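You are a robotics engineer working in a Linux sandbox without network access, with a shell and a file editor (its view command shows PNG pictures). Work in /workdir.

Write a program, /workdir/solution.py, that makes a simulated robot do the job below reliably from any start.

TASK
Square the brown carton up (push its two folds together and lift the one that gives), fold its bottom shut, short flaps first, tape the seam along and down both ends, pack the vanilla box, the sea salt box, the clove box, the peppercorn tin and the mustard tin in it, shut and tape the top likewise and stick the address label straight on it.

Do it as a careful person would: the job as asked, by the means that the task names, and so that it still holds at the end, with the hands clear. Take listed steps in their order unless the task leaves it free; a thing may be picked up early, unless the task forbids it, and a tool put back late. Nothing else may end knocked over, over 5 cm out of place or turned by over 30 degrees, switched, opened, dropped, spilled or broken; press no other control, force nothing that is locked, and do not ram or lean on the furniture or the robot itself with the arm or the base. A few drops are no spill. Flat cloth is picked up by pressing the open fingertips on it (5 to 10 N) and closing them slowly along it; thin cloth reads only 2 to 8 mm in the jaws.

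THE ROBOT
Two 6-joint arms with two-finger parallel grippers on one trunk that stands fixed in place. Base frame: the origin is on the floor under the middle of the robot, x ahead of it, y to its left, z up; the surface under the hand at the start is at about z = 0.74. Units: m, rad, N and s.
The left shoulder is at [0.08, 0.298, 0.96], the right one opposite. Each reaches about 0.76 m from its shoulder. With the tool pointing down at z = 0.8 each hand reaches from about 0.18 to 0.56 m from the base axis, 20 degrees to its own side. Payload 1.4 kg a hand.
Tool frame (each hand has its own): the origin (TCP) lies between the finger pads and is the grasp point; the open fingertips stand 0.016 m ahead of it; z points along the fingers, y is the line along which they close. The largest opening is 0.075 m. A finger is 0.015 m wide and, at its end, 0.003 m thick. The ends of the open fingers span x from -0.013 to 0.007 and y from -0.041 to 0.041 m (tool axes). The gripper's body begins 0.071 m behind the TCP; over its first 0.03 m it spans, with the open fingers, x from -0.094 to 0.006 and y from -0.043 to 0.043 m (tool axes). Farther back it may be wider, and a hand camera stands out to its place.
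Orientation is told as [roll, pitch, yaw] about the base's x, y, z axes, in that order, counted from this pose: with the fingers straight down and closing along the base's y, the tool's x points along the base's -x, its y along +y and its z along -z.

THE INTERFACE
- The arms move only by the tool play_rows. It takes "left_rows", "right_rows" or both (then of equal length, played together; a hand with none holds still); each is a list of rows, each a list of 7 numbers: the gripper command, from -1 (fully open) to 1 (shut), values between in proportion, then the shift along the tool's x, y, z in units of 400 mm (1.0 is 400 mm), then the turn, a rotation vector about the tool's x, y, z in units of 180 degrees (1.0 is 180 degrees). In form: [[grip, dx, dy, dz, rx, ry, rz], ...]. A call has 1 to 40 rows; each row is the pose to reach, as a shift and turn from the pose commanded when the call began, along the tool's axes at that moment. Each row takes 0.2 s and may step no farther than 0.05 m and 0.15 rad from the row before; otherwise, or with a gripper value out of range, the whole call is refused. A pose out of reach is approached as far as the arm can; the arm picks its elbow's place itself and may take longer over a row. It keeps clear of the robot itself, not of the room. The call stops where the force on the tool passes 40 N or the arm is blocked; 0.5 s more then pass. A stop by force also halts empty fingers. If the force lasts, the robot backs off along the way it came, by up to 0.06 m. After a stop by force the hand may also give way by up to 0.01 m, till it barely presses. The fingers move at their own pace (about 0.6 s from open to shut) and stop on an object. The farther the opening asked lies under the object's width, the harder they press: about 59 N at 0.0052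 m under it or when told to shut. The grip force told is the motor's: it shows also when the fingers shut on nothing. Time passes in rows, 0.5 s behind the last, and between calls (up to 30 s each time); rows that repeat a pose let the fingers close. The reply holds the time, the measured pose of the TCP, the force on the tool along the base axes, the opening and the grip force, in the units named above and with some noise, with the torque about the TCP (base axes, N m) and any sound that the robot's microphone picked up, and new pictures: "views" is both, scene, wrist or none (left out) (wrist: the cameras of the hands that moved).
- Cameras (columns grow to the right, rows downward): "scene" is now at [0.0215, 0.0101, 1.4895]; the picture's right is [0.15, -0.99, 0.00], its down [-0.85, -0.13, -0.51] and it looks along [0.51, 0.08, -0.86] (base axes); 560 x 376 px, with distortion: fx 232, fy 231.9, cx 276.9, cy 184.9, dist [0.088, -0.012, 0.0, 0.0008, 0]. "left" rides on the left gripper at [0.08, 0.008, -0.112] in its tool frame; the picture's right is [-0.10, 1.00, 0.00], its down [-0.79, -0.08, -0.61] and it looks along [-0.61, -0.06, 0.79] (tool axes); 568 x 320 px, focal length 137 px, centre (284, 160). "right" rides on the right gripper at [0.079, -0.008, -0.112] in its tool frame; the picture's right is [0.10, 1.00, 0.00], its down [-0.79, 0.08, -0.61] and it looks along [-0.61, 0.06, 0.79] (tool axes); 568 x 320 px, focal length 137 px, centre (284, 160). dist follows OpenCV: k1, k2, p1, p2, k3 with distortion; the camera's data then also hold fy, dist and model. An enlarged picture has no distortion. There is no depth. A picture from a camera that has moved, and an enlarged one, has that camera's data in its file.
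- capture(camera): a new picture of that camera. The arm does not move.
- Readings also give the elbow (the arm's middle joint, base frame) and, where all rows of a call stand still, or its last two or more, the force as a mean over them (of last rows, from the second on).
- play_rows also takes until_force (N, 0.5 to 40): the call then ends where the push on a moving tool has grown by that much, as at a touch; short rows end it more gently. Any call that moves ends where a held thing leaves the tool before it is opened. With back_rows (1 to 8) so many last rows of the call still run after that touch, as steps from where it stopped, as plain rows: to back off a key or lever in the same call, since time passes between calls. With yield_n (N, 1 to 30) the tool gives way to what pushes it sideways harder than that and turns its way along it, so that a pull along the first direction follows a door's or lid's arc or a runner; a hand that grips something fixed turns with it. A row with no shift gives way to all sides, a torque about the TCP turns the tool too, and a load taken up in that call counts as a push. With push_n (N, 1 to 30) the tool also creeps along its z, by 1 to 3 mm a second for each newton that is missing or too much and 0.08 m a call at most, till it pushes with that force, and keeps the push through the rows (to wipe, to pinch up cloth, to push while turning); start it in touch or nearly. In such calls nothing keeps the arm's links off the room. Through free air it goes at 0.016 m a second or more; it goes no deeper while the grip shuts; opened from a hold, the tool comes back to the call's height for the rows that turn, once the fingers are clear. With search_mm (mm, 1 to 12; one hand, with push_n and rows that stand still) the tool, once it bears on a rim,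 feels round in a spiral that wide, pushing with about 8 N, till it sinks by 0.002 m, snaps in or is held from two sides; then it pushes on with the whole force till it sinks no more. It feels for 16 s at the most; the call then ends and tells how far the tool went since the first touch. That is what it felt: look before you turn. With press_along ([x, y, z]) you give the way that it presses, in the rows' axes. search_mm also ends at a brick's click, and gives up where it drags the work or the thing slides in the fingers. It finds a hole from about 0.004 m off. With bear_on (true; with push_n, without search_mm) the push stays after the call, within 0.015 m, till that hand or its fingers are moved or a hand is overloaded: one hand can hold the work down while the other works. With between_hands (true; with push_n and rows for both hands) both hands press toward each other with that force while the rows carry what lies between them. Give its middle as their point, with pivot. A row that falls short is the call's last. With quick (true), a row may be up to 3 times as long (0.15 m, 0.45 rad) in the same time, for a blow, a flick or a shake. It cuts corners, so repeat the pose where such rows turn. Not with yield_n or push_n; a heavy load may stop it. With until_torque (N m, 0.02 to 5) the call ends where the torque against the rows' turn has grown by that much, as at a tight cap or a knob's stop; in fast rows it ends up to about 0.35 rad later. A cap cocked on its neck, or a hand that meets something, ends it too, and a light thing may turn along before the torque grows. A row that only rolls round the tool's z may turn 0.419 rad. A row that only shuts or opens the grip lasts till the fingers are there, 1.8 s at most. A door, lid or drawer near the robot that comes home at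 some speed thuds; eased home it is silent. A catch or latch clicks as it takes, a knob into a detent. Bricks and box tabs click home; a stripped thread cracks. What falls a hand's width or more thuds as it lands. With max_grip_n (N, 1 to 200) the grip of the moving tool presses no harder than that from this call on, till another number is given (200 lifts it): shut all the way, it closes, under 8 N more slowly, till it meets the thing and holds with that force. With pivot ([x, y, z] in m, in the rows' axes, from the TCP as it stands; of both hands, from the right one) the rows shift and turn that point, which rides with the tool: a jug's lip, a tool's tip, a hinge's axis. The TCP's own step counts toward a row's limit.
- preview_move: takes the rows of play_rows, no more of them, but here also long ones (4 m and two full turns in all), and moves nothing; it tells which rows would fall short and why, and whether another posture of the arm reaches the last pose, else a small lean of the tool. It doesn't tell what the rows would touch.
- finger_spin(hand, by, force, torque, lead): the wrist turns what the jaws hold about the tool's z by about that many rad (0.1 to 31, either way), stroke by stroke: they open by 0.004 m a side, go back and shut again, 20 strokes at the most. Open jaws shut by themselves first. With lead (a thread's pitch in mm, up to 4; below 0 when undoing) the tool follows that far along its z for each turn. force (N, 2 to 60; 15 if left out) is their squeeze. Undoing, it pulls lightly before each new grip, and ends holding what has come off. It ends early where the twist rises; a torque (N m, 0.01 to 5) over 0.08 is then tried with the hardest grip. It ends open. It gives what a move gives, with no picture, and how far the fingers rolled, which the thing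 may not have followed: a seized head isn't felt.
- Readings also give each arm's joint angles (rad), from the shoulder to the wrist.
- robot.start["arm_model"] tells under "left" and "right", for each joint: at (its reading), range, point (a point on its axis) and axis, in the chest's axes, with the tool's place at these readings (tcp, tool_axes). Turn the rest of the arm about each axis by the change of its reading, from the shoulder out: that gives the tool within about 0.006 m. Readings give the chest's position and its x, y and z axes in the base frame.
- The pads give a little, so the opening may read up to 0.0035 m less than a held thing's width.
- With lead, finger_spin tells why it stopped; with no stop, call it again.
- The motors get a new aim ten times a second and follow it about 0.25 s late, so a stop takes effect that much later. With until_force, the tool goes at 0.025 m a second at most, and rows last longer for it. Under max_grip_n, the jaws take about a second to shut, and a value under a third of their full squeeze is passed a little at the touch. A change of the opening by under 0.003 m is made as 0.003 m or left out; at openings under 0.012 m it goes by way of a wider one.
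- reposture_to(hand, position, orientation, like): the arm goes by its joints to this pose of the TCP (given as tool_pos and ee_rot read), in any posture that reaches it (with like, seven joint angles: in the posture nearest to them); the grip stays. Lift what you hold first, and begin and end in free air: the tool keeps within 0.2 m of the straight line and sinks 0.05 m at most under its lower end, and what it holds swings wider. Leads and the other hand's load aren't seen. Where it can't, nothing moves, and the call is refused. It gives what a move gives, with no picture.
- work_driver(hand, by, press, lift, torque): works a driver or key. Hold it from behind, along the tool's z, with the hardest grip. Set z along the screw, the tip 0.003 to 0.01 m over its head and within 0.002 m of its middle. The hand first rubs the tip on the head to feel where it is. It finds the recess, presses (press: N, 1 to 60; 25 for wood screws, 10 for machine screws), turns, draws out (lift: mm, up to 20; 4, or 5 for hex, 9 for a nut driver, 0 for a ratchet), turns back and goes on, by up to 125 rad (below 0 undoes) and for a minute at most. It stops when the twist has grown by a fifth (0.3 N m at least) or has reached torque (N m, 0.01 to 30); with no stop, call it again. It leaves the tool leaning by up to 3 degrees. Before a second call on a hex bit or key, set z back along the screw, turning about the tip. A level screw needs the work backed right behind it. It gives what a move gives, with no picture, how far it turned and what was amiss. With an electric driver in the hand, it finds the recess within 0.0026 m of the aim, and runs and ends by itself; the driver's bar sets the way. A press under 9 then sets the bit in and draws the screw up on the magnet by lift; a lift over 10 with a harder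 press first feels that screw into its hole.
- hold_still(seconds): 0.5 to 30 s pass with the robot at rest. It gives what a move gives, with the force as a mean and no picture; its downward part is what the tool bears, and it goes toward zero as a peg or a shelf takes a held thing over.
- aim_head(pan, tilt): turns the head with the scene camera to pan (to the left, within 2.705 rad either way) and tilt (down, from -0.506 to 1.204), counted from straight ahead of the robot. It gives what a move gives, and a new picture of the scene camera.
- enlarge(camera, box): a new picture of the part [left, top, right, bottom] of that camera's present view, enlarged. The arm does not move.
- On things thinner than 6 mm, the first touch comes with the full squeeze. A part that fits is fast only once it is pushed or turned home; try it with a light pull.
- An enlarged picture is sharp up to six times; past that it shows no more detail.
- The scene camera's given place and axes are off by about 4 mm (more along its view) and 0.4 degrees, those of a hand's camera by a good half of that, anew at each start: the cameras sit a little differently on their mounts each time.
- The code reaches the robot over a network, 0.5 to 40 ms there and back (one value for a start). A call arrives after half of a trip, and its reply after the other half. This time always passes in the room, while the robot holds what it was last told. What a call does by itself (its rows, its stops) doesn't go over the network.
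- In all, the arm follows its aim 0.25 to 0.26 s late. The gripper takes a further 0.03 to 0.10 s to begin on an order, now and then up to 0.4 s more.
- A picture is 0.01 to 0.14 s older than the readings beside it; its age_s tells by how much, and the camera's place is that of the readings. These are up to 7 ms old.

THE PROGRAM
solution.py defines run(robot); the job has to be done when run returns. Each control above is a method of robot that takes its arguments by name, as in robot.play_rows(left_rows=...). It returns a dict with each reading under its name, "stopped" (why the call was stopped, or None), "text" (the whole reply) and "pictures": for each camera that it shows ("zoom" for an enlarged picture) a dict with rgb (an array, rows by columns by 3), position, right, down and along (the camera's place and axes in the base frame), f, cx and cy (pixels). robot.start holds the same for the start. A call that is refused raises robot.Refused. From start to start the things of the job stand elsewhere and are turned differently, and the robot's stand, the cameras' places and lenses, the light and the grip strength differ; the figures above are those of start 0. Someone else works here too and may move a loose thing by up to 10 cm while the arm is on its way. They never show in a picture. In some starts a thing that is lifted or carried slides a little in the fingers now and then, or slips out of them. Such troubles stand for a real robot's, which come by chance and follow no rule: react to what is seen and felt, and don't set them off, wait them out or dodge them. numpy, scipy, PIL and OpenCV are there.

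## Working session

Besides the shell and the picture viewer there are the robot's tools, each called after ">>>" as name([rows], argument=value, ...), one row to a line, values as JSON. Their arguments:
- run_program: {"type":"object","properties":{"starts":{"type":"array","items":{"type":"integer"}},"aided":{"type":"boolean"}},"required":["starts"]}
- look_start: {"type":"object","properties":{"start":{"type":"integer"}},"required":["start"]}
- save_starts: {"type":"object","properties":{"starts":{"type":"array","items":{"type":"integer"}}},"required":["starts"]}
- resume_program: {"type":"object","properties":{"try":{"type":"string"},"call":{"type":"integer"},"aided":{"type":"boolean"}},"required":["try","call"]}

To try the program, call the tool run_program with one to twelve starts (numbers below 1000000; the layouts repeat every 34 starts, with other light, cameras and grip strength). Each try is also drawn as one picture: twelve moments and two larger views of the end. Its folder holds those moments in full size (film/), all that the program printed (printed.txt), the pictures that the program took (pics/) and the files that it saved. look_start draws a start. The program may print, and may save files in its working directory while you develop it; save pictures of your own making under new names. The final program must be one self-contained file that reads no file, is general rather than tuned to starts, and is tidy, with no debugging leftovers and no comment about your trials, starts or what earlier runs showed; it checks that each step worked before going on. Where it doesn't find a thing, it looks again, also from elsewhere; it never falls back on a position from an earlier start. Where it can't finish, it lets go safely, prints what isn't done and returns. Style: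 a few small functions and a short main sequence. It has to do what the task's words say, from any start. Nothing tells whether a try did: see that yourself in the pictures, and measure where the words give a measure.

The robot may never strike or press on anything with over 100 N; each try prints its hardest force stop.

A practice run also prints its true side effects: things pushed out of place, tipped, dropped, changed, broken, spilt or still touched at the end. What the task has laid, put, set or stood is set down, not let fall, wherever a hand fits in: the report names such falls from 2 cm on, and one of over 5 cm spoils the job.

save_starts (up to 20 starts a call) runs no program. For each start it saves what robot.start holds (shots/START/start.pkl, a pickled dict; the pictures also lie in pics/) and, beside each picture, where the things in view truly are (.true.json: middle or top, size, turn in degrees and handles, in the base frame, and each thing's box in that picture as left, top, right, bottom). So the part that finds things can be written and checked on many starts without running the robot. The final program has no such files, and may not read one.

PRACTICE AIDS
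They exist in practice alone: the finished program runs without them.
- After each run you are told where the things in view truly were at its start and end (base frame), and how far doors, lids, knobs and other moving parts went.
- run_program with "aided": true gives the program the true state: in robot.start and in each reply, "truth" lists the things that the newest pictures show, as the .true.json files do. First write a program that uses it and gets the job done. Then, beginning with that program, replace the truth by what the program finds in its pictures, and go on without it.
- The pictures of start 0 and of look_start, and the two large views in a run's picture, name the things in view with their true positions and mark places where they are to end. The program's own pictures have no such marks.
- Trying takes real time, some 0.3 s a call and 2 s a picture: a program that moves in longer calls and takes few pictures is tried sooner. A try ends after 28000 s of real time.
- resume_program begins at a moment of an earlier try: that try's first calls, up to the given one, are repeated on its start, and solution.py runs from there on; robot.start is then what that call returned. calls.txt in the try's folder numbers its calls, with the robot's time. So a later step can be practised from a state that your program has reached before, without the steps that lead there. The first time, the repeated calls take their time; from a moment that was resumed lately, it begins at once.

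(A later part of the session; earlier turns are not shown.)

```bash
cd /workdir && cat src/j_tape.py src/k_label.py src/d_things.py
```

```text
# ---------------------------------------------------------------- the tape

GUN_MASS, GUN_CENTRE, ROLLER = 0.5, vec(0.02, -0.005, 0.029), vec(0.1415, -0.0505, 0.029)
GUN_SPHERES = np.array([[*vec(0.035, 0.009, 0.029) + rz(a) @ (0.03 * X), 0.028] for a in range(0, 360, 60)] + [[0.1, -0.035, 0.029, 0.028]]
                       + [[0.1415, -0.0505, z, 0.013] for z in (0.013, 0.045)] + [[u, -0.0173, 0.029, 0.016] for u in (-0.14, -0.11, -0.03)])
TAPING = vec(-0.052, -0.0173, 0.025), attitude(0, 8, 180)


def carrying(lean):
    return vec(-0.07, -0.0173, 0.025), attitude(0, lean)


def hold_gun(hand, hold, point=np.zeros(3), lifted=False):
    """Let a point of the gun be the hand's tip; hold is the tool's place and axes in the gun's frame."""
    place, axes = hold
    hand.tip, hand.centre, hand.mass = (point - place) @ axes, (GUN_CENTRE - place) @ axes, GUN_MASS * lifted
    hand.load = np.column_stack([(GUN_SPHERES[:, :3] - place) @ axes, GUN_SPHERES[:, 3]])[:len(GUN_SPHERES) * lifted]


def rate_gun(bench, hold, places, lift):
    hold_gun(bench.right, hold)
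    origins = (places * vec(1, 1, 0) + TABLE * Z)[:, None] + np.outer((0, lift), Z)
    return rate(bench.right, origins, (rz(places[:, 2]) @ hold[1])[:, None], 0.06, bench.boxes(bench.gun, bench.carton, *bench.items))


def choose_gun_rest(bench):
    """Choose where the gun is laid between the grip that fetches it and the one that tapes with it."""
    places = grid(np.arange(0.3, 0.53, 0.02), np.arange(-0.58, -0.27, 0.02), range(40, 101, 10))
    centres = (places * vec(1, 1, 0) + TABLE * Z)[:, None] + GUN_SPHERES[:, :3] @ np.swapaxes(rz(places[:, 2]), 1, 2)
    room = np.min([distance(centres, box) - GUN_SPHERES[:, 3] for box in bench.label.boxes() + [site_zone(bench)]], (0, 2))
    score = rate_gun(bench, TAPING, places, 0.12) + np.minimum(rate_gun(bench, carrying(26), places, 0.07), 2)
    score += 150 * np.minimum(room - 0.025, 0) + 150 * np.minimum(bench.inside(centres[:, :7]).min(1) - 0.025, 0)
    bench.gun_rest = places[(score - 3 * np.linalg.norm((places - bench.gun_home)[:, :2], axis=1)).argmax()]


def roller(carton, y, z, tilt, along=0.0, up=0.0):
    """A waypoint for the gun's roller, from the middle of the seam, with the gun tilted back and pushing along the seam and up."""
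    F = carton.frame()[1]
    return way(carton.at(0, y, 0.054 + z), F @ rx(-tilt) @ ry(90) @ rx(180) @ TAPING[1], push=F @ vec(0, along, up))


def choose_slant(bench):
    """Choose where the carton stands for the long flaps and the tape, so that the gun gets down both of its ends."""
    places = bench.site * vec(1, 1, 0) + grid(np.arange(-0.01, 0.08, 0.015), np.arange(-0.045, 0.03, 0.015), range(59, 75, 3))
    stations = (-0.135, -0.05, 3), (-0.115, 0.02, 3), (-0.02, 0.012, 0), (0.102, 0.012, 25), (0.13, 0, 55), (0.1205, -0.05, 55), (0.15, -0.04, 30)
    hold_gun(bench.right, TAPING, ROLLER, True)
    score = np.zeros(len(places))
    for low in (0.0, 90.0):
        paths = [[roller(bench.carton.but(place=place, standing=True, low=np.full(4, low)), *station) for station in stations] for place in places]
        score += rate(bench.right, *(np.array([[point[k] for point in path] for path in paths]) for k in 'pR'), 0.022, bench.boxes(bench.gun, bench.carton, *bench.items))
    hold_gun(bench.right, TAPING)
    score += 100 * np.minimum(bench.inside(places) - 0.125, 0) - (((places - vec(0.465, 0, 65)) / vec(0.07, 0.07, 12)) ** 2).sum(1)
    bench.slant = places[score.argmax()]


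def take_gun(bench, hold, lift):
    """Grip the gun by its handle and lift it."""
    hand, gun = bench.right, bench.gun
    hold_gun(hand, hold)
    bench.approach({hand: way(gun.at(0, 0, 0.07), gun.frame()[1] @ hold[1], opening=0.06)})
    if not bench.sight(hand, gun):
        raise Failed('the tape gun is not where it was')
    bench.move({hand: [way(gun.at(0, 0, 0.04), gun.frame()[1] @ hold[1]), way(gun.at(0, 0, 0))]}, 0.08)
    if hand.lag() < 0.014:
        bench.move({hand: way(opening=SHUT, rows=5)}, max_grip_n=200)
    if abs(hand.width - 0.021) > 0.005:
        bench.move({hand: [way(opening=0.06, rows=3), way(gun.at(0, 0, 0.07))]}, 0.1)
        raise Failed('the hand did not get the tape gun')
    hold_gun(hand, hold, lifted=True)
    bench.held[hand] = hold
    bench.move({hand: way(gun.at(0, 0, lift))}, 0.08)


def lay_gun(bench, place, lift):
    """Lay the gun down at a place."""
    hand, gun, hold = bench.right, bench.gun, bench.held[bench.right]
    origin, R = gun.frame(place)
    hold_gun(hand, hold, lifted=True)
    bench.travel(hand, way(origin + lift * Z, R @ hold[1]), bench.boxes(gun), 0.12)
    bench.settle(hand)
    bench.move({hand: way(origin + 0.006 * Z)}, 0.08)
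    hold_gun(hand, hold)
    gun.place = place
    del bench.held[hand]
    bench.move({hand: [way(origin, rows=3), way(opening=0.06, rows=4), way(origin + 0.08 * Z)]}, 0.1)


def carry_gun(bench, gun, place):
    """Move the gun to another place on the table, and see that it lies there."""
    for _ in range(3):
        if (np.abs(wrap(gun.place - place)) < vec(0.015, 0.015, 8)).all():
            return
        hold = carrying(max(range(10, 51, 8), key=lambda lean: rate_gun(bench, carrying(lean), np.array([gun.place, place]), 0.07).min() - lean / 60))
        take_gun(bench, hold, 0.07)
        lay_gun(bench, place, 0.07)
        if not bench.sight(bench.right, gun):
            raise Failed('the tape gun does not lie where it was put')


def hold_flaps(bench, x, y, axes, opening, force):
    """Press on the long flaps with the left hand."""
    hand, carton = bench.left, bench.carton
    hand.tip = vec(0, 0, 0.016)
    above, down = suited(hand, [way(carton.at(x, y, z), axes) for z in (0.12 if x == 0 else 0.08, 0.056)], opening, fixtures(bench), (-10, 0, 10), (-5, 0, 5, 10))
    bench.approach({hand: dict(above, opening=opening)})
    bench.move({hand: [dict(down, push=-0.6 * force * Z * (x == 0)), way(push=-force * Z)]}, 0.05)
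    if hand.pose()[0][2] > down['p'][2] + 0.012:
        raise Failed('the long flaps do not stay down')


def lift_off(bench, hand):
    bench.move({hand: [way(hand.pose()[0], push=np.zeros(3)), way(hand.pose()[0] + 0.04 * Z)]}, 0.06)


def start_strip(bench, gun):
    """Press the tape's end to the far end wall, and roll it up that wall and along half of the seam."""
    hand, at = bench.right, lambda *station: roller(bench.carton, *station)
    if hand not in bench.held:
        carry_gun(bench, gun, bench.gun_rest)
        take_gun(bench, TAPING, 0.12)
    hold_gun(hand, TAPING, ROLLER, True)
    bench.travel(hand, at(-0.14, 0.03, 3), bench.boxes(gun), 0.12)
    bench.settle(hand)
    bench.move({hand: [at(-0.135, -0.05, 3), at(-0.1205, -0.05, 3), at(-0.1205, -0.05, 3, 8.5), way(rows=3)]}, 0.04)
    bench.heard = ''
    bench.move({hand: [at(-0.1205, -0.006, 3, 8.5), at(-0.1205, 0, 3, 2), at(-0.115, 0.02, 3), at(-0.095, 0.02, 0),
                       at(-0.095, 0.012, 0, 0, -7), at(-0.02, 0.012, 0, 0, -7)]}, 0.04)
    if 'rip' not in bench.sounds():
        bench.move({hand: at(-0.02, 0.05, 0)}, 0.05)
        raise Failed('the tape did not stick')


def finish_strip(bench):
    """Roll the tape along the rest of the seam and down the near end wall, and cut it by tilting the gun."""
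    (left, right), at = bench.hands, lambda *station: roller(bench.carton, *station)
    bench.move({right: [at(0.05, 0.012, 5, 0, -7), at(0.102, 0.012, 25, 0, -7), at(0.105, 0.012, 25), at(0.128, 0.012, 45), at(0.132, -0.012, 55)]}, 0.04)
    bench.move({right: [at(0.1205, -0.012, 55), at(0.1205, -0.012, 55, -8)], left: [way(), way(push=bench.carton.frame()[1] @ vec(0, 6, -14))]}, 0.03)
    bench.heard = ''
    bench.move({right: at(0.1205, -0.05, 55, -8)}, 0.04)
    for tilt in (45, 38, 30, 22, 14):
        if 'snap' not in bench.sounds():
            bench.move({right: at(0.1205, -0.05, tilt, -8)}, 0.03)
    bench.move({right: [way(push=np.zeros(3)), at(0.15, -0.04, 30)], left: way(push=-10 * Z)}, 0.04)
    bench.move({right: [at(0.15, 0.05, 20), at(-0.1, 0.08, 10)]}, 0.1)
    if 'snap' not in bench.sounds():
        raise Failed('the tape was not cut')


def tape_seam(bench):
    """Tape the seam between the long flaps, and down both ends."""
    left, right = bench.hands
    insist(bench, carry_gun, bench.gun, bench.gun_rest)
    carton = steer(bench, bench.slant)
    hold_flaps(bench, 0, 0.06, carton.frame()[1] @ attitude(-90, 45), 0.05, 12)
    carton.high[:] = 90
    insist(bench, start_strip, bench.gun, keep=True)
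    bench.move({left: [way(push=np.zeros(3)), way(carton.at(0, 0.08, 0.084))]}, 0.05)
    hold_flaps(bench, 0.053, 0.03, attitude(-92, 68), 0.02, 14)
    finish_strip(bench)
    lay_gun(bench, bench.gun_rest, 0.12)
    lift_off(bench, left)
    bench.park()
    if bench.see_carton(flaps=15).high[[FAR, NEAR]].min() < 75:
        raise Failed('the tape does not hold the flaps down')
    carton.high[:] = 90


# ---------------------------------------------------------------- the label

PINCH, SHEET = vec(-0.003, 0, 0.016), block(vec(-0.003, 0, 0.061), np.eye(3), (0.076, 0.0004, 0.114))


def take_label(bench, label):
    """Pinch the end of the label that stands out of the feeder, and peel it off."""
    hand = bench.right
    hand.tip = PINCH
    path = lambda: [way(label.at(x, 0, 0.0748 + z), label.frame()[1] @ attitude(0, 45, -90))
                    for x, z in ((-0.085, 0.005), (-0.046, 0), (-0.076, 0.01), (-0.106, 0.11))]
    axes = label.frame()[1].T @ suited(hand, path(), 0.04, bench.boxes(), (-8, 0, 8), (0,))[0]['R']
    bench.approach({hand: way(path()[0]['p'], label.frame()[1] @ axes, opening=0.04)})
    if not bench.sight(hand, label):
        raise Failed('the label is not where it was')
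    _, at, off, up = (way(point['p'], label.frame()[1] @ axes) for point in path())
    bench.move({hand: at}, 0.05)
    bench.settle(hand)
    bench.move({hand: [way(opening=0.02, rows=3), way(opening=SHUT, rows=5)]})
    bench.move({hand: [off, up]}, 0.05)


def on_flap(carton, y, z):
    """A point over the middle line of the label's place on the near top flap."""
    return carton.at(-0.027, y, 0.0535 + z)


def labelling(bench, carton):
    """The best way for the right hand to roll the label down from its far end on: a score and waypoints."""
    bench.right.tip, angles, leans = PINCH, vec(60, 40, 30, 20, 10, 0) * DEG, vec(65, 60, 55, 50)
    places = np.array([on_flap(carton, 0.094 * np.cos(a) - 0.057, 0.005 + 0.094 * np.sin(a)) for a in angles])
    axes = np.repeat(carton.frame()[1] @ attitude(-90, leans, -90)[:, None], len(places), 1)
    score = rate(bench.right, np.broadcast_to(places, axes.shape[:-1]), axes, 0.02, fixtures(bench)) - (65 - leans) / 20
    return score.max(), [way(p, R) for p, R in zip(places, axes[score.argmax()])]


def choose_labelling_place(bench):
    """Choose where the carton stands to be labelled, if possible where it is."""
    places = bench.carton.place + grid(vec(-0.04, -0.02, 0), vec(-0.06, -0.04, -0.02, 0), vec(0, 7, 14, 21))
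    room = np.min([distance(places * vec(1, 1, 0) + 0.8 * Z, box) for box in fixtures(bench)[1:]], 0)
    score = np.array([min(labelling(bench, bench.carton.but(place=place))[0], 2.4) for place in places])
    score += 100 * np.minimum(room - 0.16, 0) + 100 * np.minimum(bench.inside(places) - 0.11, 0) - np.abs(places - bench.carton.place) @ vec(8, 8, 0.02)
    return places[score.argmax()]


def stick_label(bench, label):
    """Lay the label on the near top flap, along the seam, and wipe it on."""
    (left, right), carton = bench.hands, bench.carton
    take_label(bench, label)
    F, arc = carton.frame()[1], labelling(bench, carton)[1]
    right.load = np.array([[-0.003 + x, 0, z, 0.02] for x in (-0.025, 0.025) for z in (0.046, 0.096)])
    bench.approach({right: arc[0]})
    bench.move({right: arc[1:]}, 0.04)
    right.load, left.tip = np.zeros((0, 4)), vec(0, 0, 0.016)
    wipe = [way(on_flap(carton, y, z), attitude(-103, 56)) for y, z in ((-0.04, 0.04), (-0.04, 0.003), (0.05, 0.003))]
    above, down, end = suited(left, wipe, 0.02, fixtures(bench), range(-10, 21, 5), range(-10, 11, 5))
    bench.approach({left: dict(above, opening=0.02)})
    bench.move({left: [down, way(push=-9 * Z, rows=3)]}, 0.05)
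    free = arc[-1]['p'] + 0.01 * arc[-1]['R'][:, 1] * np.sign(arc[-1]['R'][2, 1])
    bench.move({right: [way(free, opening=0.02, rows=4), way(free + 0.04 * F @ Y), way(free + F @ vec(-0.09, 0.05, 0.04))]}, 0.05)
    bench.park(right)
    bench.move({left: end}, 0.04)
    lift_off(bench, left)
    bench.park()


# ---------------------------------------------------------------- the things on the table

FACING = range(-60, 61, 6)


class Thing:
    """A rigid thing of boxes and drums that stands on the table at a place (x, y, yaw)."""

    def __init__(self, name, parts, colour, yaws, least, around=(), print_size=0.008):
        self.name, self.parts, self.colour, self.yaws, self.least = name, parts, colour, yaws, least
        self.around, self.print_size, self.place = list(around), print_size, None

    def frame(self, place=None):
        x, y, yaw = self.place if place is None else place
        return vec(x, y, TABLE), rz(yaw)

    def at(self, *point):
        origin, R = self.frame()
        return origin + R @ vec(*point)

    def solids(self, place=None):
        """The parts by which it is known in a picture."""
        origin, R = self.frame(place)
        return [origin + form(box) @ R.T for form, box in self.parts]

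    def outline(self):
        return self.solids() + [prism(box) for box in self.boxes()[len(self.parts):]]

    def boxes(self, place=None):
        """All of it, as an obstacle."""
        origin, R = self.frame(place)
        return [block(origin + R @ box[:3], R @ box[6:].reshape(3, 3), 2 * box[3:6]) for box in [b for _, b in self.parts] + self.around]

    def image(self, view, near):
        return view.closed(self.colour(view).astype(np.float32), vec(*near[:2], TABLE), self.print_size)

    def fit(self, view, image, guess):
        """The place near a guess where its outline lies on the edges of an image, and how much of it does."""
        place, met = match(lambda place: [(view, self.solids(place))], [image], guess, vec(0.01, 0.01, 10), (0.012, 0.008, 0.005, 0.004, 0.004))
        return place, met[0]

    def find(self, view, low, high):
        """Its likeliest place between two corners of the table, and how sure that is, from 0 to 1."""
        image, best = self.image(view, (low + high) / 2), (None, 0.0)
        for rough, _ in search(view, image, self.solids, self.yaws, low, high, 3):
            guess, score = next(search(view, image, self.solids, self.yaws, rough[:2] - 0.05, rough[:2] + 0.05))
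            place, met = self.fit(view, image, guess)
            best = max(best, (place, np.sqrt(max(score, 0) * met)), key=lambda found: found[1])
            if best[1] > 0.7:
                break
        return best


def upright(x, y, size, foot=0.0):
    return block(vec(x, y, foot + size[2] / 2), np.eye(3), size)


def pale(view):
    """Brightness, for pale things, on a scale that copes with shade."""
    return np.log(view.rgb[..., 1:].min(-1) + 0.08) / 1.2 + 2


def white(view):
    """What is whiter than the hand's breadth round it, unlike a patch of glare."""
    width = int(np.clip(0.1 * view.focal[0] / (view.place[2] - 0.8), 20, 200))
    image = cv2.morphologyEx(view.rgb.min(-1) ** 1.5, cv2.MORPH_TOPHAT, np.ones((width, width), np.uint8))
    return image / max(np.percentile(image * view.free, 99.5), 0.2)


def item(name, form, size, colour, entry, slot):
    """A thing to pack, with where it enters the carton and where it is then slid to."""
    thing = Thing(name, [(form, upright(0, 0, size))], colour, range(0, 180, 10) if form is prism else [0], 0.45)
    thing.size, thing.round, thing.entry, thing.slot = np.array(size), form is drum, entry, slot
    return thing


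def items():
    return [item('vanilla box', prism, (0.115, 0.032, 0.026), pale, (0.032, 0.028), (0.044, 0.034)),
            item('sea salt box', prism, (0.066, 0.046, 0.04), lambda view: view.colour(213, 25, 0.35), (-0.018, 0.045), (-0.033, 0.058)),
            item('clove box', prism, (0.06, 0.042, 0.036), lambda view: view.colour(4, 14, 0.35), (0.028, -0.06), (0.036, -0.069)),
            item('peppercorn tin', drum, (0.053, 0.053, 0.04), lambda view: view.colour(115, 45, 0.2), (-0.024, -0.045), (-0.033, -0.073)),
            item('mustard tin', drum, (0.053, 0.053, 0.04), lambda view: view.colour(53, 11, 0.42), (-0.014, -0.011), (-0.014, -0.011))]


def tape_gun():
    roll, handle = upright(0.035, 0.009, (0.108, 0.108, 0.048), 0.005), upright(-0.0937, -0.0173, (0.12, 0.022, 0.032), 0.013)
    return Thing('tape gun', [(drum, roll), (prism, handle)], lambda view: view.colour(15, 28, 0.25), range(-180, 180, 10), 0.3,
                 [upright(0.11, -0.035, (0.088, 0.056, 0.058))])


def label_on_feeder():
    label, feeder = upright(0, 0, (0.114, 0.076, 0.0004), 0.0748), upright(0.024, 0, (0.125, 0.12, 0.075))
    return Thing('address label', [(prism, label)], white, FACING, 0.5, [feeder])


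def leaflet():
    return Thing('leaflet', [(prism, block(ry(30) @ vec(0, 0, 0.1515), ry(30), (0.004, 0.423, 0.303)))], pale, FACING, 0.25, print_size=0.03)


class Carton(Thing):
    """The carton: besides its place, its shear and the angles of the flaps at its two ends.

    Its length runs along the y of its frame. It lies on a long wall, with the low flaps toward the
    robot, or stands with the high flaps up. Walls and flaps are counted far, left, near, right."""

    def __init__(self):
        super().__init__('carton', [], lambda view: view.colour(34, 14, 0.22), range(-66, 114, 6), 0.35, print_size=0.004)
        self.shear, self.low, self.high, self.standing = 178.0, np.zeros(4), np.zeros(4), False

    def but(self, **changes):
        """The carton as it would be after some changes."""
        other = copy.copy(self)
        vars(other).update(changes)
        return other

    def braced(self):
        """Whether flaps that are folded in keep it from shearing."""
        return max(self.low[1], self.high[1]) > 60

    def frame(self, place=None):
        """The middle of the squared carton, and its axes."""
        x, y, yaw = self.place if place is None else place
        above = BOARD + WIDTH / 2 if not self.standing else HEIGHT / 2 + (0.002 if self.low.min() > 60 else FLAP)
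        return vec(x, y, TABLE + above), rz(yaw)

    def boxes(self, place=None):
        centre, F = self.frame(place)
        if not self.standing:
            return carton_panels(centre, F @ rz(90) @ rx(90), self.shear, self.low, self.high)
        return carton_panels(centre - F @ Y * WIDTH / 2 * np.cos(self.shear * DEG), F @ rz(90), self.shear, self.low, self.high)

    def solids(self, place=None):
        return [prism(box) for box in self.boxes(place)]

    def outline(self):
        return self.solids()

    def flap(self, wall, angle, off, reach=0.06, along=0.0):
        """A point off the outer face of a high flap that is bent in by an angle, and the way into that face."""
        out, (s, c) = rz(90 * wall) @ X, (np.sin(angle * DEG), np.cos(angle * DEG))
        hinge = out * (LENGTH if wall % 2 else WIDTH) / 2 + Z * (HEIGHT / 2 - BOARD * (wall % 2)) + along * (X if wall % 2 else Y)
        return self.at(*hinge + reach * (c * Z - s * out) + off * (c * out + s * Z)), self.frame()[1] @ -(c * out + s * Z)


def warmth(view):
    """Red less blue, in which brown card stands out from a grey table in any light."""
    return view.rgb[..., 0] - view.rgb[..., 2]
```

```bash
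cd /workdir && cat src/c_sight.py src/f_survey.py src/z_dev.py
```

```text
# ---------------------------------------------------------------- pictures

GRAIN = 0.004


def prism(box):
    """A box as a solid: the corners of its lower and of its upper face."""
    corners = np.array([[[i, j, k] for i, j in ((-1, -1), (1, -1), (1, 1), (-1, 1))] for k in (-1, 1)])
    return box[:3] + (corners * box[3:6]) @ box[6:].reshape(3, 3).T


def drum(box):
    """The upright cylinder in a box, as a solid."""
    ring = apply(rz(np.arange(0, 360, 15)), X * 1.006)
    return box[:3] + (np.array([ring - Z, ring + Z]) * box[3:6]) @ box[6:].reshape(3, 3).T


def edges(solids):
    parts = [(np.stack([s, np.roll(s, 1, 1)], 2).reshape(-1, 2, 3), np.swapaxes(s, 0, 1)) for s in solids]
    return np.concatenate([part for pair in parts for part in pair])


def fill(shape, outlines):
    """A mask of the convex hulls of some sets of pixels."""
    mask = np.zeros(shape, np.uint8)
    for points in outlines:
        points = np.clip(points[np.isfinite(points).all(1)], -1e4, 1e4)
        if len(points):
            cv2.fillConvexPoly(mask, cv2.convexHull(np.round(16 * points - 8).astype(np.int32)), 1, shift=4)
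    return mask


def ramp(values, low, high):
    return np.clip((values - low) / (high - low), 0, 1)


class View:
    """A picture, its camera, and which of its pixels may be trusted."""

    def __init__(self, picture, balance=1.0):
        self.rgb = (picture['rgb'] / balance / 255).astype(np.float32)
        self.place = np.array(picture['position'], float)
        self.axes = Rotation.from_matrix(np.column_stack([picture[k] for k in ('right', 'down', 'along')])).as_matrix()
        self.focal = vec(picture['f'], picture.get('fy', picture['f']))
        self.middle = vec(picture['cx'], picture['cy'])
        self.lens = np.zeros(5) if picture.get('dist') is None else picture['dist']
        self.free = np.ones(self.rgb.shape[:2], np.float32)

    def moved(self, error):
        """The same picture, with its camera shifted and turned in its own axes."""
        view = copy.copy(self)
        view.place = self.place + self.axes @ error[:3]
        view.axes = self.axes @ Rotation.from_rotvec(error[3:]).as_matrix()
        return view

    def carried(self, before, after):
        """The same picture, with its camera carried along from one pose (place, axes) to another."""
        view, R = copy.copy(self), after[1] @ before[1].T
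        view.place, view.axes = after[0] + R @ (self.place - before[0]), R @ self.axes
        return view

    def project(self, points):
        x, y, z = np.moveaxis((points - self.place) @ self.axes, -1, 0)
        z = np.where(z > 0.01, z, np.nan)
        x, y, (k1, k2, p1, p2, k3) = x / z, y / z, self.lens
        r = x * x + y * y
        gain = 1 + r * (k1 + r * (k2 + r * k3))
        bent = [x * gain + 2 * p1 * x * y + p2 * (r + 2 * x * x), y * gain + p1 * (r + 2 * y * y) + 2 * p2 * x * y]
        return self.middle + self.focal * np.stack(bent, -1)

    def scale(self, points):
        """Pixels to a metre at these points."""
        return self.focal[0] / np.abs((points - self.place) @ self.axes[:, 2])

    @staticmethod
    def sample(image, pixels):
        at = np.nan_to_num(pixels.reshape(-1, 2), nan=-9.0) - 0.5
        return ndimage.map_coordinates(image, at.T[::-1], float, order=1).reshape(pixels.shape[:-1])

    def paint(self, solids, fine=1):
        return fill(np.multiply(self.free.shape, fine), [fine * self.project(s.reshape(-1, 3)) for s in solids])

    def without(self, solids, margin=2):
        """The same picture, with these solids and some pixels round them not to be trusted."""
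        view = copy.copy(self)
        view.free = self.free * (1 - cv2.dilate(self.paint(solids), np.ones((2 * margin + 1,) * 2, np.uint8)))
        return view

    def behind(self, centres, radii):
        """The same picture, with what these spheres hide not to be trusted."""
        view = copy.copy(self)
        view.free = self.free.copy()
        for pixel, radius in zip(self.project(centres), radii * self.scale(centres)):
            if np.abs(pixel).max() < 1e4:
                cv2.circle(view.free, pixel.astype(int).tolist(), int(radius + 1), 0, -1)
        return view

    def colour(self, hue, span, least, most=2.0):
        """How much each pixel has a hue within span degrees, and a saturation from least to most."""
        h, s, v = cv2.split(cv2.cvtColor(cv2.GaussianBlur(self.rgb, (0, 0), 0.6), cv2.COLOR_RGB2HSV))
        s = s * v / (v + 0.02)
        return ramp(np.abs(wrap(h - hue)), 1.3 * span, 0.8 * span) * ramp(s, 0.6 * least, 1.4 * least) * ramp(s, most + 0.1, most)

    def closed(self, image, point, size):
        """An image without the print and gaps that are smaller than size at this point."""
        width = 2 * int(min(size * self.scale(point), 30) / 2) + 1
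        return cv2.morphologyEx(image, cv2.MORPH_CLOSE, cv2.getStructuringElement(cv2.MORPH_ELLIPSE, (width, width)))

    def rim(self, solids):
        """Points on the outline of solids, as edge numbers and places along them, with the outward directions."""
        ends = self.project(edges(solids))
        run = np.nan_to_num(ends[:, 1] - ends[:, 0])
        counts = np.minimum(np.linalg.norm(run, axis=1) / 3 + 0.7, 150).astype(int)
        index = np.repeat(np.arange(len(ends)), counts)
        along = np.concatenate([(np.arange(n) + 0.5) / max(n, 1) for n in counts])[:, None]
        pixels, normals = ends[index, 0] + along * run[index], unit(run[index, ::-1] * vec(1, -1))
        mask = self.paint(solids, 4)
        ahead, behind = (self.sample(mask, 4 * (pixels + step * normals)) > 0.5 for step in (0.5, -0.5))
        normals[ahead] *= -1
        keep = (ahead != behind) & (self.sample(mask, 4 * (pixels + 3 * normals)) < 0.5) & (self.sample(self.free, pixels) > 0.99)
        return index[keep], along[keep], normals[keep]

    def seek(self, image, pixels, normals, reach):
        """Where, within reach along the normals, the image falls most steeply, and by how much."""
        steps = np.linspace(-1.5, 1.5, 49)
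        line = pixels[:, None] + (reach[:, None] * steps)[..., None] * normals[:, None]
        values, free = self.sample(image, line), self.sample(self.free, line)
        fall = ndimage.correlate1d(values, vec(1, 2, 3, 3, 3, 0, -3, -3, -3, -2, -1) / 12, axis=1)
        fall = np.where(ndimage.minimum_filter1d(free, 11, axis=1) > 0.99, fall, 0)
        best = 8 + (fall * (1 - 0.3 * steps ** 2))[:, 8:-8].argmax(1)
        a, b, c = (fall[np.arange(len(best)), best + k] for k in (-1, 0, 1))
        return reach * (steps[best] + np.clip((a - c) / np.minimum(2 * (a - 2 * b + c), -1e-9), -1, 1) / 16), b


def match(model, images, guess, spread, reaches, start=None):
    """Adjust the numbers of a model until its outlines lie on the edges of some images.

    model(numbers) gives a view and a list of solids for each image. The search narrows through
    reaches (m). Returns the numbers and, for each image, the part of the outline that met an edge."""
    def outline(numbers, rims):
        points = []
        for (view, solids), (index, along, _) in zip(model(numbers), rims):
            ends = edges(solids)[index]
            points.append(ends[:, 0] + along * (ends[:, 1] - ends[:, 0]))
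            yield view, points[-1], view.project(points[-1])

    state = np.zeros(len(guess)) if start is None else (start - guess) / spread
    for reach in reaches:
        numbers = guess + spread * state
        rims = [view.rim(solids) for view, solids in model(numbers)]
        found = []
        for (view, points, pixels), image, (_, _, normals) in zip(outline(numbers, rims), images, rims):
            span = np.clip(reach * view.scale(points), 2, 60)
            offset, fall = view.seek(image, pixels, normals, span)
            strength = ramp(fall / max(np.percentile(np.append(fall, 0), 75), 0.05), 0.25, 0.7)
            found.append((pixels, normals, offset, span, strength))
        pixels, normals, offset, span, strength = map(np.concatenate, zip(*found))
        shifted = [np.concatenate([p for _, _, p in outline(numbers + 0.01 * step, rims)]) for step in np.diag(spread)]
        slope = np.nan_to_num(((np.array(shifted) - pixels) * normals).sum(-1).T / 0.01)
        step = np.zeros(len(guess))
        for tolerance in (0.6, 0.4, 0.25, 0.2, 0.2):
            weight = strength / (1 + ((offset - slope @ step) / (tolerance * span)) ** 2) / (0.5 * span) ** 2
            step = np.linalg.solve(slope.T @ (weight[:, None] * slope) + np.eye(len(guess)), slope.T @ (weight * offset) - state)
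        state = state + step
    met = [(s * (np.abs(o) < 0.6 * r)).sum() / max(len(s), 12) for _, _, o, r, s in found]
    return guess + spread * state, np.array(met)


def ground(low, high):
    """A grid of points on the plane of the table; x runs down the rows."""
    xs, ys = (np.arange(a, b, GRAIN) + GRAIN / 2 for a, b in zip(low, high))
    return np.stack(np.meshgrid(xs, ys, [TABLE], indexing='ij'), -1)[:, :, 0]


def search(view, image, shape, yaws, low, high, count=1, border=0.012):
    """The places (x, y, yaw) between two corners where a shape best covers what stands out in an image, with scores."""
    def shadows(place):
        corners = [s.reshape(-1, 3) - view.place for s in shape(place)]
        return [(view.place + c * (TABLE - view.place[2]) / c[:, 2:])[:, 1::-1] - place[1::-1] for c in corners]

    reach = np.abs(np.vstack(shadows(vec(*high, yaws[0])))).max() + 0.05
    points = ground(low - reach, high + reach)
    pixels = view.project(points)
    free = view.sample(view.free, pixels).astype(np.float32)
    plan = view.sample(image, pixels).astype(np.float32) * free
    scores = []
    for yaw in yaws:
        outlines = shadows(vec(*(low + high) / 2, yaw))
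        half = int((np.abs(np.vstack(outlines)).max() + border) / GRAIN) + 1
        inside = fill((2 * half + 1,) * 2, [s / GRAIN + half + 0.5 for s in outlines])
        ring = cv2.dilate(inside, np.ones((3, 3), np.uint8), iterations=round(border / GRAIN)) - inside
        within, around, seen = (cv2.filter2D(a, -1, k / np.float32(k.sum()), borderType=cv2.BORDER_CONSTANT)
                                for a, k in ((plan, inside), (plan, ring), (free, ring)))
        scores.append(within - around / np.maximum(seen, 0.3))
    places, turns = points[..., :2].reshape(-1, 2), np.argmax(scores, 0).ravel()
    score = np.where(((places > low) & (places < high)).all(1), np.max(scores, 0).ravel(), -9)
    for _ in range(count):
        best = score.argmax()
        yield vec(*places[best], yaws[turns[best]]), score[best]
        score[np.linalg.norm(places - places[best], axis=1) < 0.06] = -9


def table_corners(view):
    """The near right and the far left corner of the table: its first long straight edges seen from the middle."""
    points = ground(vec(0.15, -0.85), vec(1.0, 0.85))
    plan = np.stack([view.sample(view.rgb[..., k], view.project(points)) for k in range(3)], -1)
    plan = np.log(ndimage.gaussian_filter(plan, (0.7, 0.7, 0)) + 0.05)
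    xs, ys = points[:, 0, 0], points[0, :, 1]
    across = np.median(np.abs(np.gradient(plan, axis=0)).sum(-1)[:, np.abs(ys) < 0.45], 1)
    along = np.median(np.abs(np.gradient(plan, axis=1)).sum(-1)[xs > 0.35], 0)
    near = xs[(across > 0.07 + 1.5 * np.median(across)) & (xs < 0.42)].max(initial=0.19)
    sides = ys[(along > 0.07 + 1.5 * np.median(along)) & (np.abs(ys) > 0.4)]
    return vec(near, sides[sides < 0].max(initial=-0.8)), vec(0.9, sides[sides > 0].min(initial=0.8))


def colour_cast(view):
    """The colour of the light, from the darker half of the grey table."""
    pixels = view.project(ground(vec(0.35, -0.4), vec(0.9, 0.4))[::5, ::5]).reshape(-1, 2)
    colours = np.stack([view.sample(view.rgb[..., k], pixels) for k in range(3)], -1) + 0.01
    colours = colours[colours.max(1) <= np.median(colours.max(1))]
    return np.median(colours / colours.mean(1, keepdims=True), 0)


# ---------------------------------------------------------------- getting to know the table and the arms

ARM_ERRORS = np.concatenate([np.full(3, 0.006), np.full(3, 0.4 * DEG), np.full(3, 1.9 * DEG), np.full(3, 0.0023), np.full(3, 0.23 * DEG)])
SCENE_ERRORS = vec(0.003, 0.003, 0.006, 0.4 * DEG, 0.4 * DEG, 0.4 * DEG)


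def survey(bench):
    """Find the table and all that is on it."""
    bench.park(bench.right, bench.left, wide=True)
    picture = bench.robot.aim_head(pan=0.0, tilt=1.0)['pictures']['scene']
    bench.cast = colour_cast(View(picture))
    bench.scene = bench.unhidden(View(picture, bench.cast))
    bench.low, bench.high = table_corners(bench.scene)
    place, quality = bench.leaflet.find(bench.scene, vec(0.5, -0.5), vec(0.95, 0.5))
    bench.leaflet.place = place if quality > bench.leaflet.least else None
    bench.carton.place, quality = bench.carton.find(bench.alone(bench.scene, bench.carton), bench.low, bench.high)
    if quality < 0.5:
        bench.seek([bench.carton], 1)
    face_slots(bench.carton, bench.close_up(bench.carton))
    bench.seek([bench.gun, bench.label], -1)
    bench.seek(bench.items[::-1], 1)


def face_slots(carton, view):
    """Turn the model of the flat carton round if the slots of its upper layer show at the other end."""
    def darkness(y):
        points = np.array([[carton.at(x, y + dy, -0.068) for dy in np.linspace(-0.014, 0.014, 15)] for x in (-0.11, -0.09, -0.07, 0.07, 0.09, 0.11)])
        across = view.sample(view.rgb[..., 0], view.project(points)) + 0.02
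        return np.median(1 - across.min(1) / np.minimum(across[:, 0], across[:, -1]))

    if darkness(-0.105) > darkness(-0.045) + 0.1:
        carton.place = vec(*carton.at(0, -WIDTH, 0)[:2], wrap(carton.place[2] + 180))


def viewpoints(bench, hand, chance):
    """Six very different postures in which a hand's camera sees the whole flat carton from near by."""
    corners = np.array([bench.carton.at(x, y, -0.072) for x, y in grid((-0.126, 0.126), (-0.255, 0.105))])
    q = chance.uniform(vec(-0.4, -0.6, *LOW[2:] + 0.1), vec(1.1, 1.2, *HIGH[2:] - 0.1), (40000, 6)) * vec(-hand.sign, 1, 1, 1, 1, 1)
    p, R = forward(hand.base, q)[:2]
    eye = bench.eyes[hand.side]
    pixels, away = eye.project((corners - p[:, None]) @ R) - eye.middle, p + R @ eye.place - corners.mean(0)
    good = (np.abs(pixels - vec(0, -52)) < vec(260, 93)).all((1, 2)) & (away[:, 2] > 0.17) & (R[:, 2, 2] < -0.4)
    q = q[good][np.argsort(np.linalg.norm(away[good] * vec(1, 1, 0.5), axis=1))[:200]]
    q = q[clearance(hand, q, OPEN, bench.boxes() + [upright(0.6, 0, (1, 2, 0.08), TABLE)]) > 0.045]
    if len(q) < 6:
        raise Failed('the %s hand cannot get a view of the carton' % hand.side)
    chosen = q[:1]
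    for _ in range(5):
        chosen = np.vstack([chosen, q[np.linalg.norm(q[:, None] - chosen, axis=-1).min(1).argmax()]])
    return chosen[np.argsort(chosen[:, 5])]


def calibrate(bench, chance):
    """Find how far joints and cameras are off their readings, by making many views of the table agree."""
    halves = bench.views(1)
    shots = [(None, None, view) for view in (next(halves), next(halves), bench.close_up(bench.carton))]
    for hand in bench.hands:
        for q in viewpoints(bench, hand, chance):
            bench.travel(hand, way(q=q), speed=0.3)
            shots.append((hand, hand.q, bench.glance(hand)))
        bench.park(hand, wide=True)

    def views(numbers):
        for hand, q, view in shots:
            errors = numbers[6:21] if hand is bench.left else numbers[21:36]
            yield view.moved(numbers[:6]) if hand is None else view.carried(hand.told(q), forward(hand.seat + errors[:3], q + errors[3:9])[:2]).moved(errors[9:])

    def model(numbers):
        solids = [thing.solids(place) for thing, place in zip(used, numbers[36:].reshape(-1, 3))]
        return [(view, parts) for view in views(numbers) for parts in solids]

    things = bench.things(bench.leaflet)
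    numbers = guess = np.concatenate([np.zeros(36)] + [thing.place for thing in things])
    spread = np.concatenate([SCENE_ERRORS, ARM_ERRORS, ARM_ERRORS] + [(0.02, 0.02, 5)] * len(things))
    for used, reaches in ((things[:1], (0.04, 0.025, 0.016, 0.01)), (things, (0.012, 0.008, 0.006, 0.004, 0.004))):
        images = [warmth(view) if thing is bench.carton else thing.image(view, thing.place) for _, _, view in shots for thing in used]
        numbers, met = match(model, images, guess, spread, reaches, numbers)
        numbers[39:].reshape(-1, 3)[:, :2] += (numbers - guess)[36:38] * (len(used) == 1)
    if np.median(met[3 * len(things)::len(things)].reshape(2, -1), 1).min() < 0.5:
        raise Failed('the views of the carton do not agree')
    bench.errors['scene'] = numbers[:6]
    for hand, errors in zip(bench.hands, numbers[6:36].reshape(2, -1)):
        hand.correct(errors[:3], errors[3:9])
        bench.errors[hand.side] = errors[9:]
    for thing, place in zip(things, numbers[36:].reshape(-1, 3)):
        thing.place = place
    bench.gun_home = bench.gun.place


# ---------------------------------------------------------------- dev only
import pickle, os, sys, json, time, glob, traceback
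np.set_printoptions(precision=3, suppress=True, linewidth=250)
V = vec
SIDES = ('front', 'left', 'back', 'right')
class Spy:
    def __init__(s, robot):
        s._r = robot; s.start = robot.start; s.Refused = robot.Refused; s.n = 0; s.truth = {}; s.fresh = set(); s.t = 0; s.eat(robot.start)
    def eat(s, r):
        if r.get('truth') is not None:
            s.truth.update({t['name']: t for t in r['truth']}); s.fresh = {t['name'] for t in r['truth']}
        if 'clock' in r: s.t = r['clock']; s.last = r
    def __getattr__(s, name):
        f = getattr(s._r, name)
        def g(**kw):
            r = f(**kw); s.n += 1; s.eat(r); text = r.get('text', '')
            open('replies.txt', 'a').write('#%d %s %s\n' % (s.n, name, text[:1800].replace('\n', ' | ')))
            if r.get('stopped'): log('STOP', r['stopped'][:150], loud=True)
            for l in text.split('\n'):
                if 'out of reach' in l: log('REACH', l[:120], loud=True)
                if l.startswith('heard'): log(l[:100], loud=('rip' not in l and 'snap' not in l))
            return r
        return g
DEV = dict(b=None, depth=0, cpu=time.process_time())
def log(*a, loud=False):
    s = DEV['b'].robot; line = '#%d %.0fs ' % (s.n, s.t) + ' '.join(str(x) for x in a)
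    open('log.txt', 'a').write(' ' * DEV['depth'] + line + '\n')
    if loud: _print(line)
_print = print
def print(*a): log(*a, loud=True)
def true_carton(spy):
    g = lambda n: spy.truth.get(n) if n in spy.fresh else None
    c = lambda n: g('brown carton ' + n)
    lw = next((f(c(n)['now']) for n, f in (('left wall', float), ('right wall', float), ('back wall', lambda a: 180 - a)) if c(n)), 90.)
    low, high = ([c('%s %s flap' % (s, e))['now'] if c('%s %s flap' % (s, e)) else np.nan for s in SIDES] for e in ('bottom', 'top'))
    P = carton_panels(np.zeros(3), np.eye(3), 180 - lw, np.nan_to_num(low), np.nan_to_num(high)); A, B = [], []
    for i, s in enumerate(SIDES):
        for k, t in enumerate((c(s + ' wall') if i else g('brown carton'), c(s + ' bottom flap'), c(s + ' top flap'))):
            if t: A.append(P[3*i + k][:3]); B.append(t['centre'])
    if len(A) < 3: return None
    A, B = np.array(A), np.array(B); R = Rotation.align_vectors(B - B.mean(0), A - A.mean(0))[0].as_matrix()
    return B.mean(0) - R @ A.mean(0), R, lw, np.array(low), np.array(high)
def tr(b):
    c = true_carton(b.robot)
    if c is None: return ''
    f = lambda a: ','.join('?' if np.isnan(x) else '%.0f' % x for x in a); k = np.abs(c[1][2]).argmax()
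    return 'TRUE%s y%.1f up%s%s tilt%.0f sh%.1f bot %s top %s' % (c[0], wrap(np.degrees(np.arctan2(-c[1][0, 0], c[1][1, 0])) - 30, 180) + 30, '+-'[int(c[1][2, k] < 0)], 'xyz'[k], np.degrees(np.arccos(min(1, abs(c[1][2, k])))), 180 - c[2], f(c[3]), f(c[4]))
def true_place(b, thing):
    T = b.robot.truth
    if thing is b.carton:
        c = true_carton(b.robot)
        return None if c is None else V(*c[0][:2], np.degrees(np.arctan2(-c[1][0, 0], c[1][1, 0])))
    t = T.get({'tape gun': 'red tape gun', 'leaflet': 'none'}.get(thing.name, thing.name))
    return t and V(*t['centre'][:2], t.get('yaw', 0) + 90 * (thing is b.label))
def err(b, thing):
    t = true_place(b, thing)
    if t is None or thing.place is None: return '%s %s' % (thing.name[:4], thing.place)
    d = thing.place - t
    return '%s(%.0f,%.0f,%.0f)' % (thing.name[:4], 1e3 * d[0], 1e3 * d[1], 0 if getattr(thing, 'round', 0) else wrap(d[2], 180))
def pack_view(v):
    d = dict(vars(v)); d['rgb'] = cv2.imencode('.png', np.clip(d['rgb'] * 200 + .5, 0, 255).astype('u1'))[1]; d['free'] = cv2.imencode('.png', d['free'].astype('u1'))[1]; return d
def unpack_view(d):
    v = object.__new__(View); vars(v).update(d); v.rgb = cv2.imdecode(d['rgb'], -1).astype('f4') / 200; v.free = cv2.imdecode(d['free'], -1).astype('f4'); return v
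def freeze(b):
    things = (b.leaflet, b.gun, b.label, *b.items)
    held = {h.side: ('grip', g.thing.name, g.side, g.axes, g.place) if isinstance(g, Grip) else ('taping',) if g is TAPING else ('gun', g) for h, g in b.held.items()}
    own = {k: v for k, v in vars(b).items() if k not in ('robot', 'left', 'right', 'hands', 'carton', 'items', 'gun', 'label', 'leaflet', 'eyes', 'scene', 'packed', 'held')}
    return pickle.dumps(dict(hands=[vars(h) for h in b.hands], carton={k: v for k, v in vars(b.carton).items() if not callable(v)}, places=[t.place for t in things],
        packed=[t.name for t in b.packed], own=own, held=held, truth=b.robot.truth, fresh=b.robot.fresh, n=b.robot.n))
def thaw(robot, folder, call, cls=None):
    s = pickle.loads([x for x in records(folder, 'states') if x[0] == call][-1][2]) if not isinstance(call, bytes) else pickle.loads(call)
    fixed = next(records(folder, 'fixed')); b = object.__new__(cls or Bench); vars(b).update(s['own'])
    b.robot = robot; robot.n, robot.truth, robot.fresh = s['n'], s['truth'], s['fresh']
    b.left, b.right = b.hands = object.__new__(Hand), object.__new__(Hand)
    for h, d in zip(b.hands, s['hands']): vars(h).update(d)
    b.carton, b.items, b.gun, b.label, b.leaflet = Carton(), items(), tape_gun(), label_on_feeder(), leaflet(); vars(b.carton).update(s['carton'])
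    for t, p in zip((b.leaflet, b.gun, b.label, *b.items), s['places']): t.place = p
    by = {t.name: t for t in b.items}; b.packed = [by[n] for n in s['packed']]; b.held = {}
    for side, g in s['held'].items():
        h = getattr(b, side)
        if g[0] == 'grip': x = b.held[h] = Grip(h, by[g[1]], g[2], 0); x.axes, x.place = g[3:]
        else: b.held[h] = TAPING if g[0] == 'taping' else g[1]
    b.eyes = {k: unpack_view(v) for k, v in fixed['eyes'].items()}; b.scene = unpack_view(fixed['scene']); return b
def keep(name, x): pickle.dump(x, open(name + '.pkl', 'ab'))
def records(folder, name):
    f = open(folder + '/' + name + '.pkl', 'rb')
    while f.peek(1): yield pickle.load(f)
def keep_fixed(b): keep('fixed', dict(eyes={k: pack_view(v) for k, v in b.eyes.items()}, scene=pack_view(b.scene)))
def brief(x): return x.name if isinstance(x, Thing) else x.side if isinstance(x, Hand) else x.thing.name + '/' + x.hand.side if isinstance(x, Grip) else str(x) if isinstance(x, (int, float, bool)) or isinstance(x, np.ndarray) and x.size == 3 else '.'
def hands_text(b): return ' '.join('%s%s e%s w%.0f' % (h.side[0].upper(), h.pose()[0], ((h.pose()[0] - h.pose(h.goal)[0]) * 1e3).round().astype(int), h.width * 1e3) for h in b.hands)
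def trace(name):
    f = globals()[name]
    def g(b, *a, **k):
        keep('states', (b.robot.n, name, freeze(b))); log(name, *[brief(x) for x in a]); DEV['depth'] += 1
        try: return f(b, *a, **k)
        except Failed as e: log('FAILED', name, e); raise
        finally: log('end', name, tr(b)); DEV['depth'] -= 1
    g.__name__ = name; globals()[name] = g
TRACED = '''survey calibrate make_room shift pick lay pack slide lay_out square_up open_tube lift_to_site roll_over spin steer fold_short_flaps spread_short_flaps fold_together fold_in_turn
fold_long_flaps take_gun lay_gun carry_gun hold_flaps start_strip finish_strip tape_seam take_label stick_label let_go prepare square_carton shut_bottom pack_goods shut_top put_gun_back label_carton'''.split()
for _n in TRACED:
    if _n in globals(): trace(_n)
STEPS[:] = [(n, globals()[f.__name__]) for n, f in STEPS]
def spy_on(cls, name, after):
    f = getattr(cls, name)
    def g(b, *a, **k):
        r = f(b, *a, **k); after(b, r, *a, **k); return r
    setattr(cls, name, g)
def _measured(b, r, view, *a):
    c, met = r[:2]; log('carton', c.place, 'sh%.1f' % c.shear, 'high', c.high.round(), 'met%.2f' % met, err(b, b.carton) if 0 else '', tr(b))
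    keep('cartons', (b.robot.n, pack_view(view), {k: v for k, v in vars(b.carton).items() if not callable(v)}, a, true_carton(b.robot)))
def _view(kind): return lambda b, r, *a, **k: keep('views', (b.robot.n, kind, pack_view(r), freeze(b)))
def _fit(t, r, view, image, guess): DEV['fit'] = r
def _played(b, r, frames, **k):
    open('moves.txt', 'a').write('#%d %.0fs %d rows %s %s %s\n' % (b.robot.n, b.robot.t, len(frames), hands_text(b), ' '.join('F%s' % np.round(b.robot.last[h.side + '_wrist_force']).astype(int) for h in b.hands), tr(b)))
if 'DRY' not in globals():
    spy_on(Bench, 'measure_carton', _measured); spy_on(Bench, 'zoom', _view('zoom')); spy_on(Bench, 'glance', _view('glance')); spy_on(Thing, 'fit', _fit); spy_on(Bench, 'play', _played)
    spy_on(Bench, 'sight', lambda b, r, h, t: log('sight', r, err(b, t), 'met%.2f' % DEV['fit'][1]))
    spy_on(Bench, 'seek', lambda b, r, things, side: log('seek', *[err(b, t) for t in things]))
    _calibrate = calibrate
    def calibrate(b, *a):
        keep_fixed(b); _calibrate(b, *a); log('calibrated', *[err(b, t) for t in b.things(b.leaflet)], *[(h.offset / DEG).round(1) for h in b.hands], loud=LOUD > 1)
    _in_fingers = in_fingers
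    def in_fingers(b, grip):
        g = _in_fingers(b, grip); t = b.robot.truth.get(grip.thing.name)
        mid = lambda g: (lambda p, R: p + R[:, 2] * g.thing.size[2] / 2)(*g.frame(*g.hand.pose()))
        log('in_fingers', g is not grip, 'moved', (mid(g) - mid(grip)) * 1e3, 'true', t and (t['centre'] - mid(grip)) * 1e3); return g
LOUD, RESUME, UNTIL = 1, None, None
_run = run
def run(robot):
    spy = Spy(robot)
    try:
        if RESUME:
            folder, call, then = RESUME(robot); b = DEV['b'] = thaw(spy, glob.glob('/workdir/runs/' + folder + '*')[0], call); keep_fixed(b); then(b); return
        init = Bench.__init__
        def hook(b, r): DEV['b'] = b; b.robot = r; init(b, r)
        Bench.__init__ = hook
        if UNTIL: STEPS[:] = UNTIL(STEPS)
        _run(spy)
    except Exception:
        _print(traceback.format_exc()[-900:])
    finally:
        keep('states', (spy.n, 'end', freeze(DEV['b']))); log('END cpu %.0f' % (time.process_time() - DEV['cpu']), tr(DEV['b']), loud=True)
```

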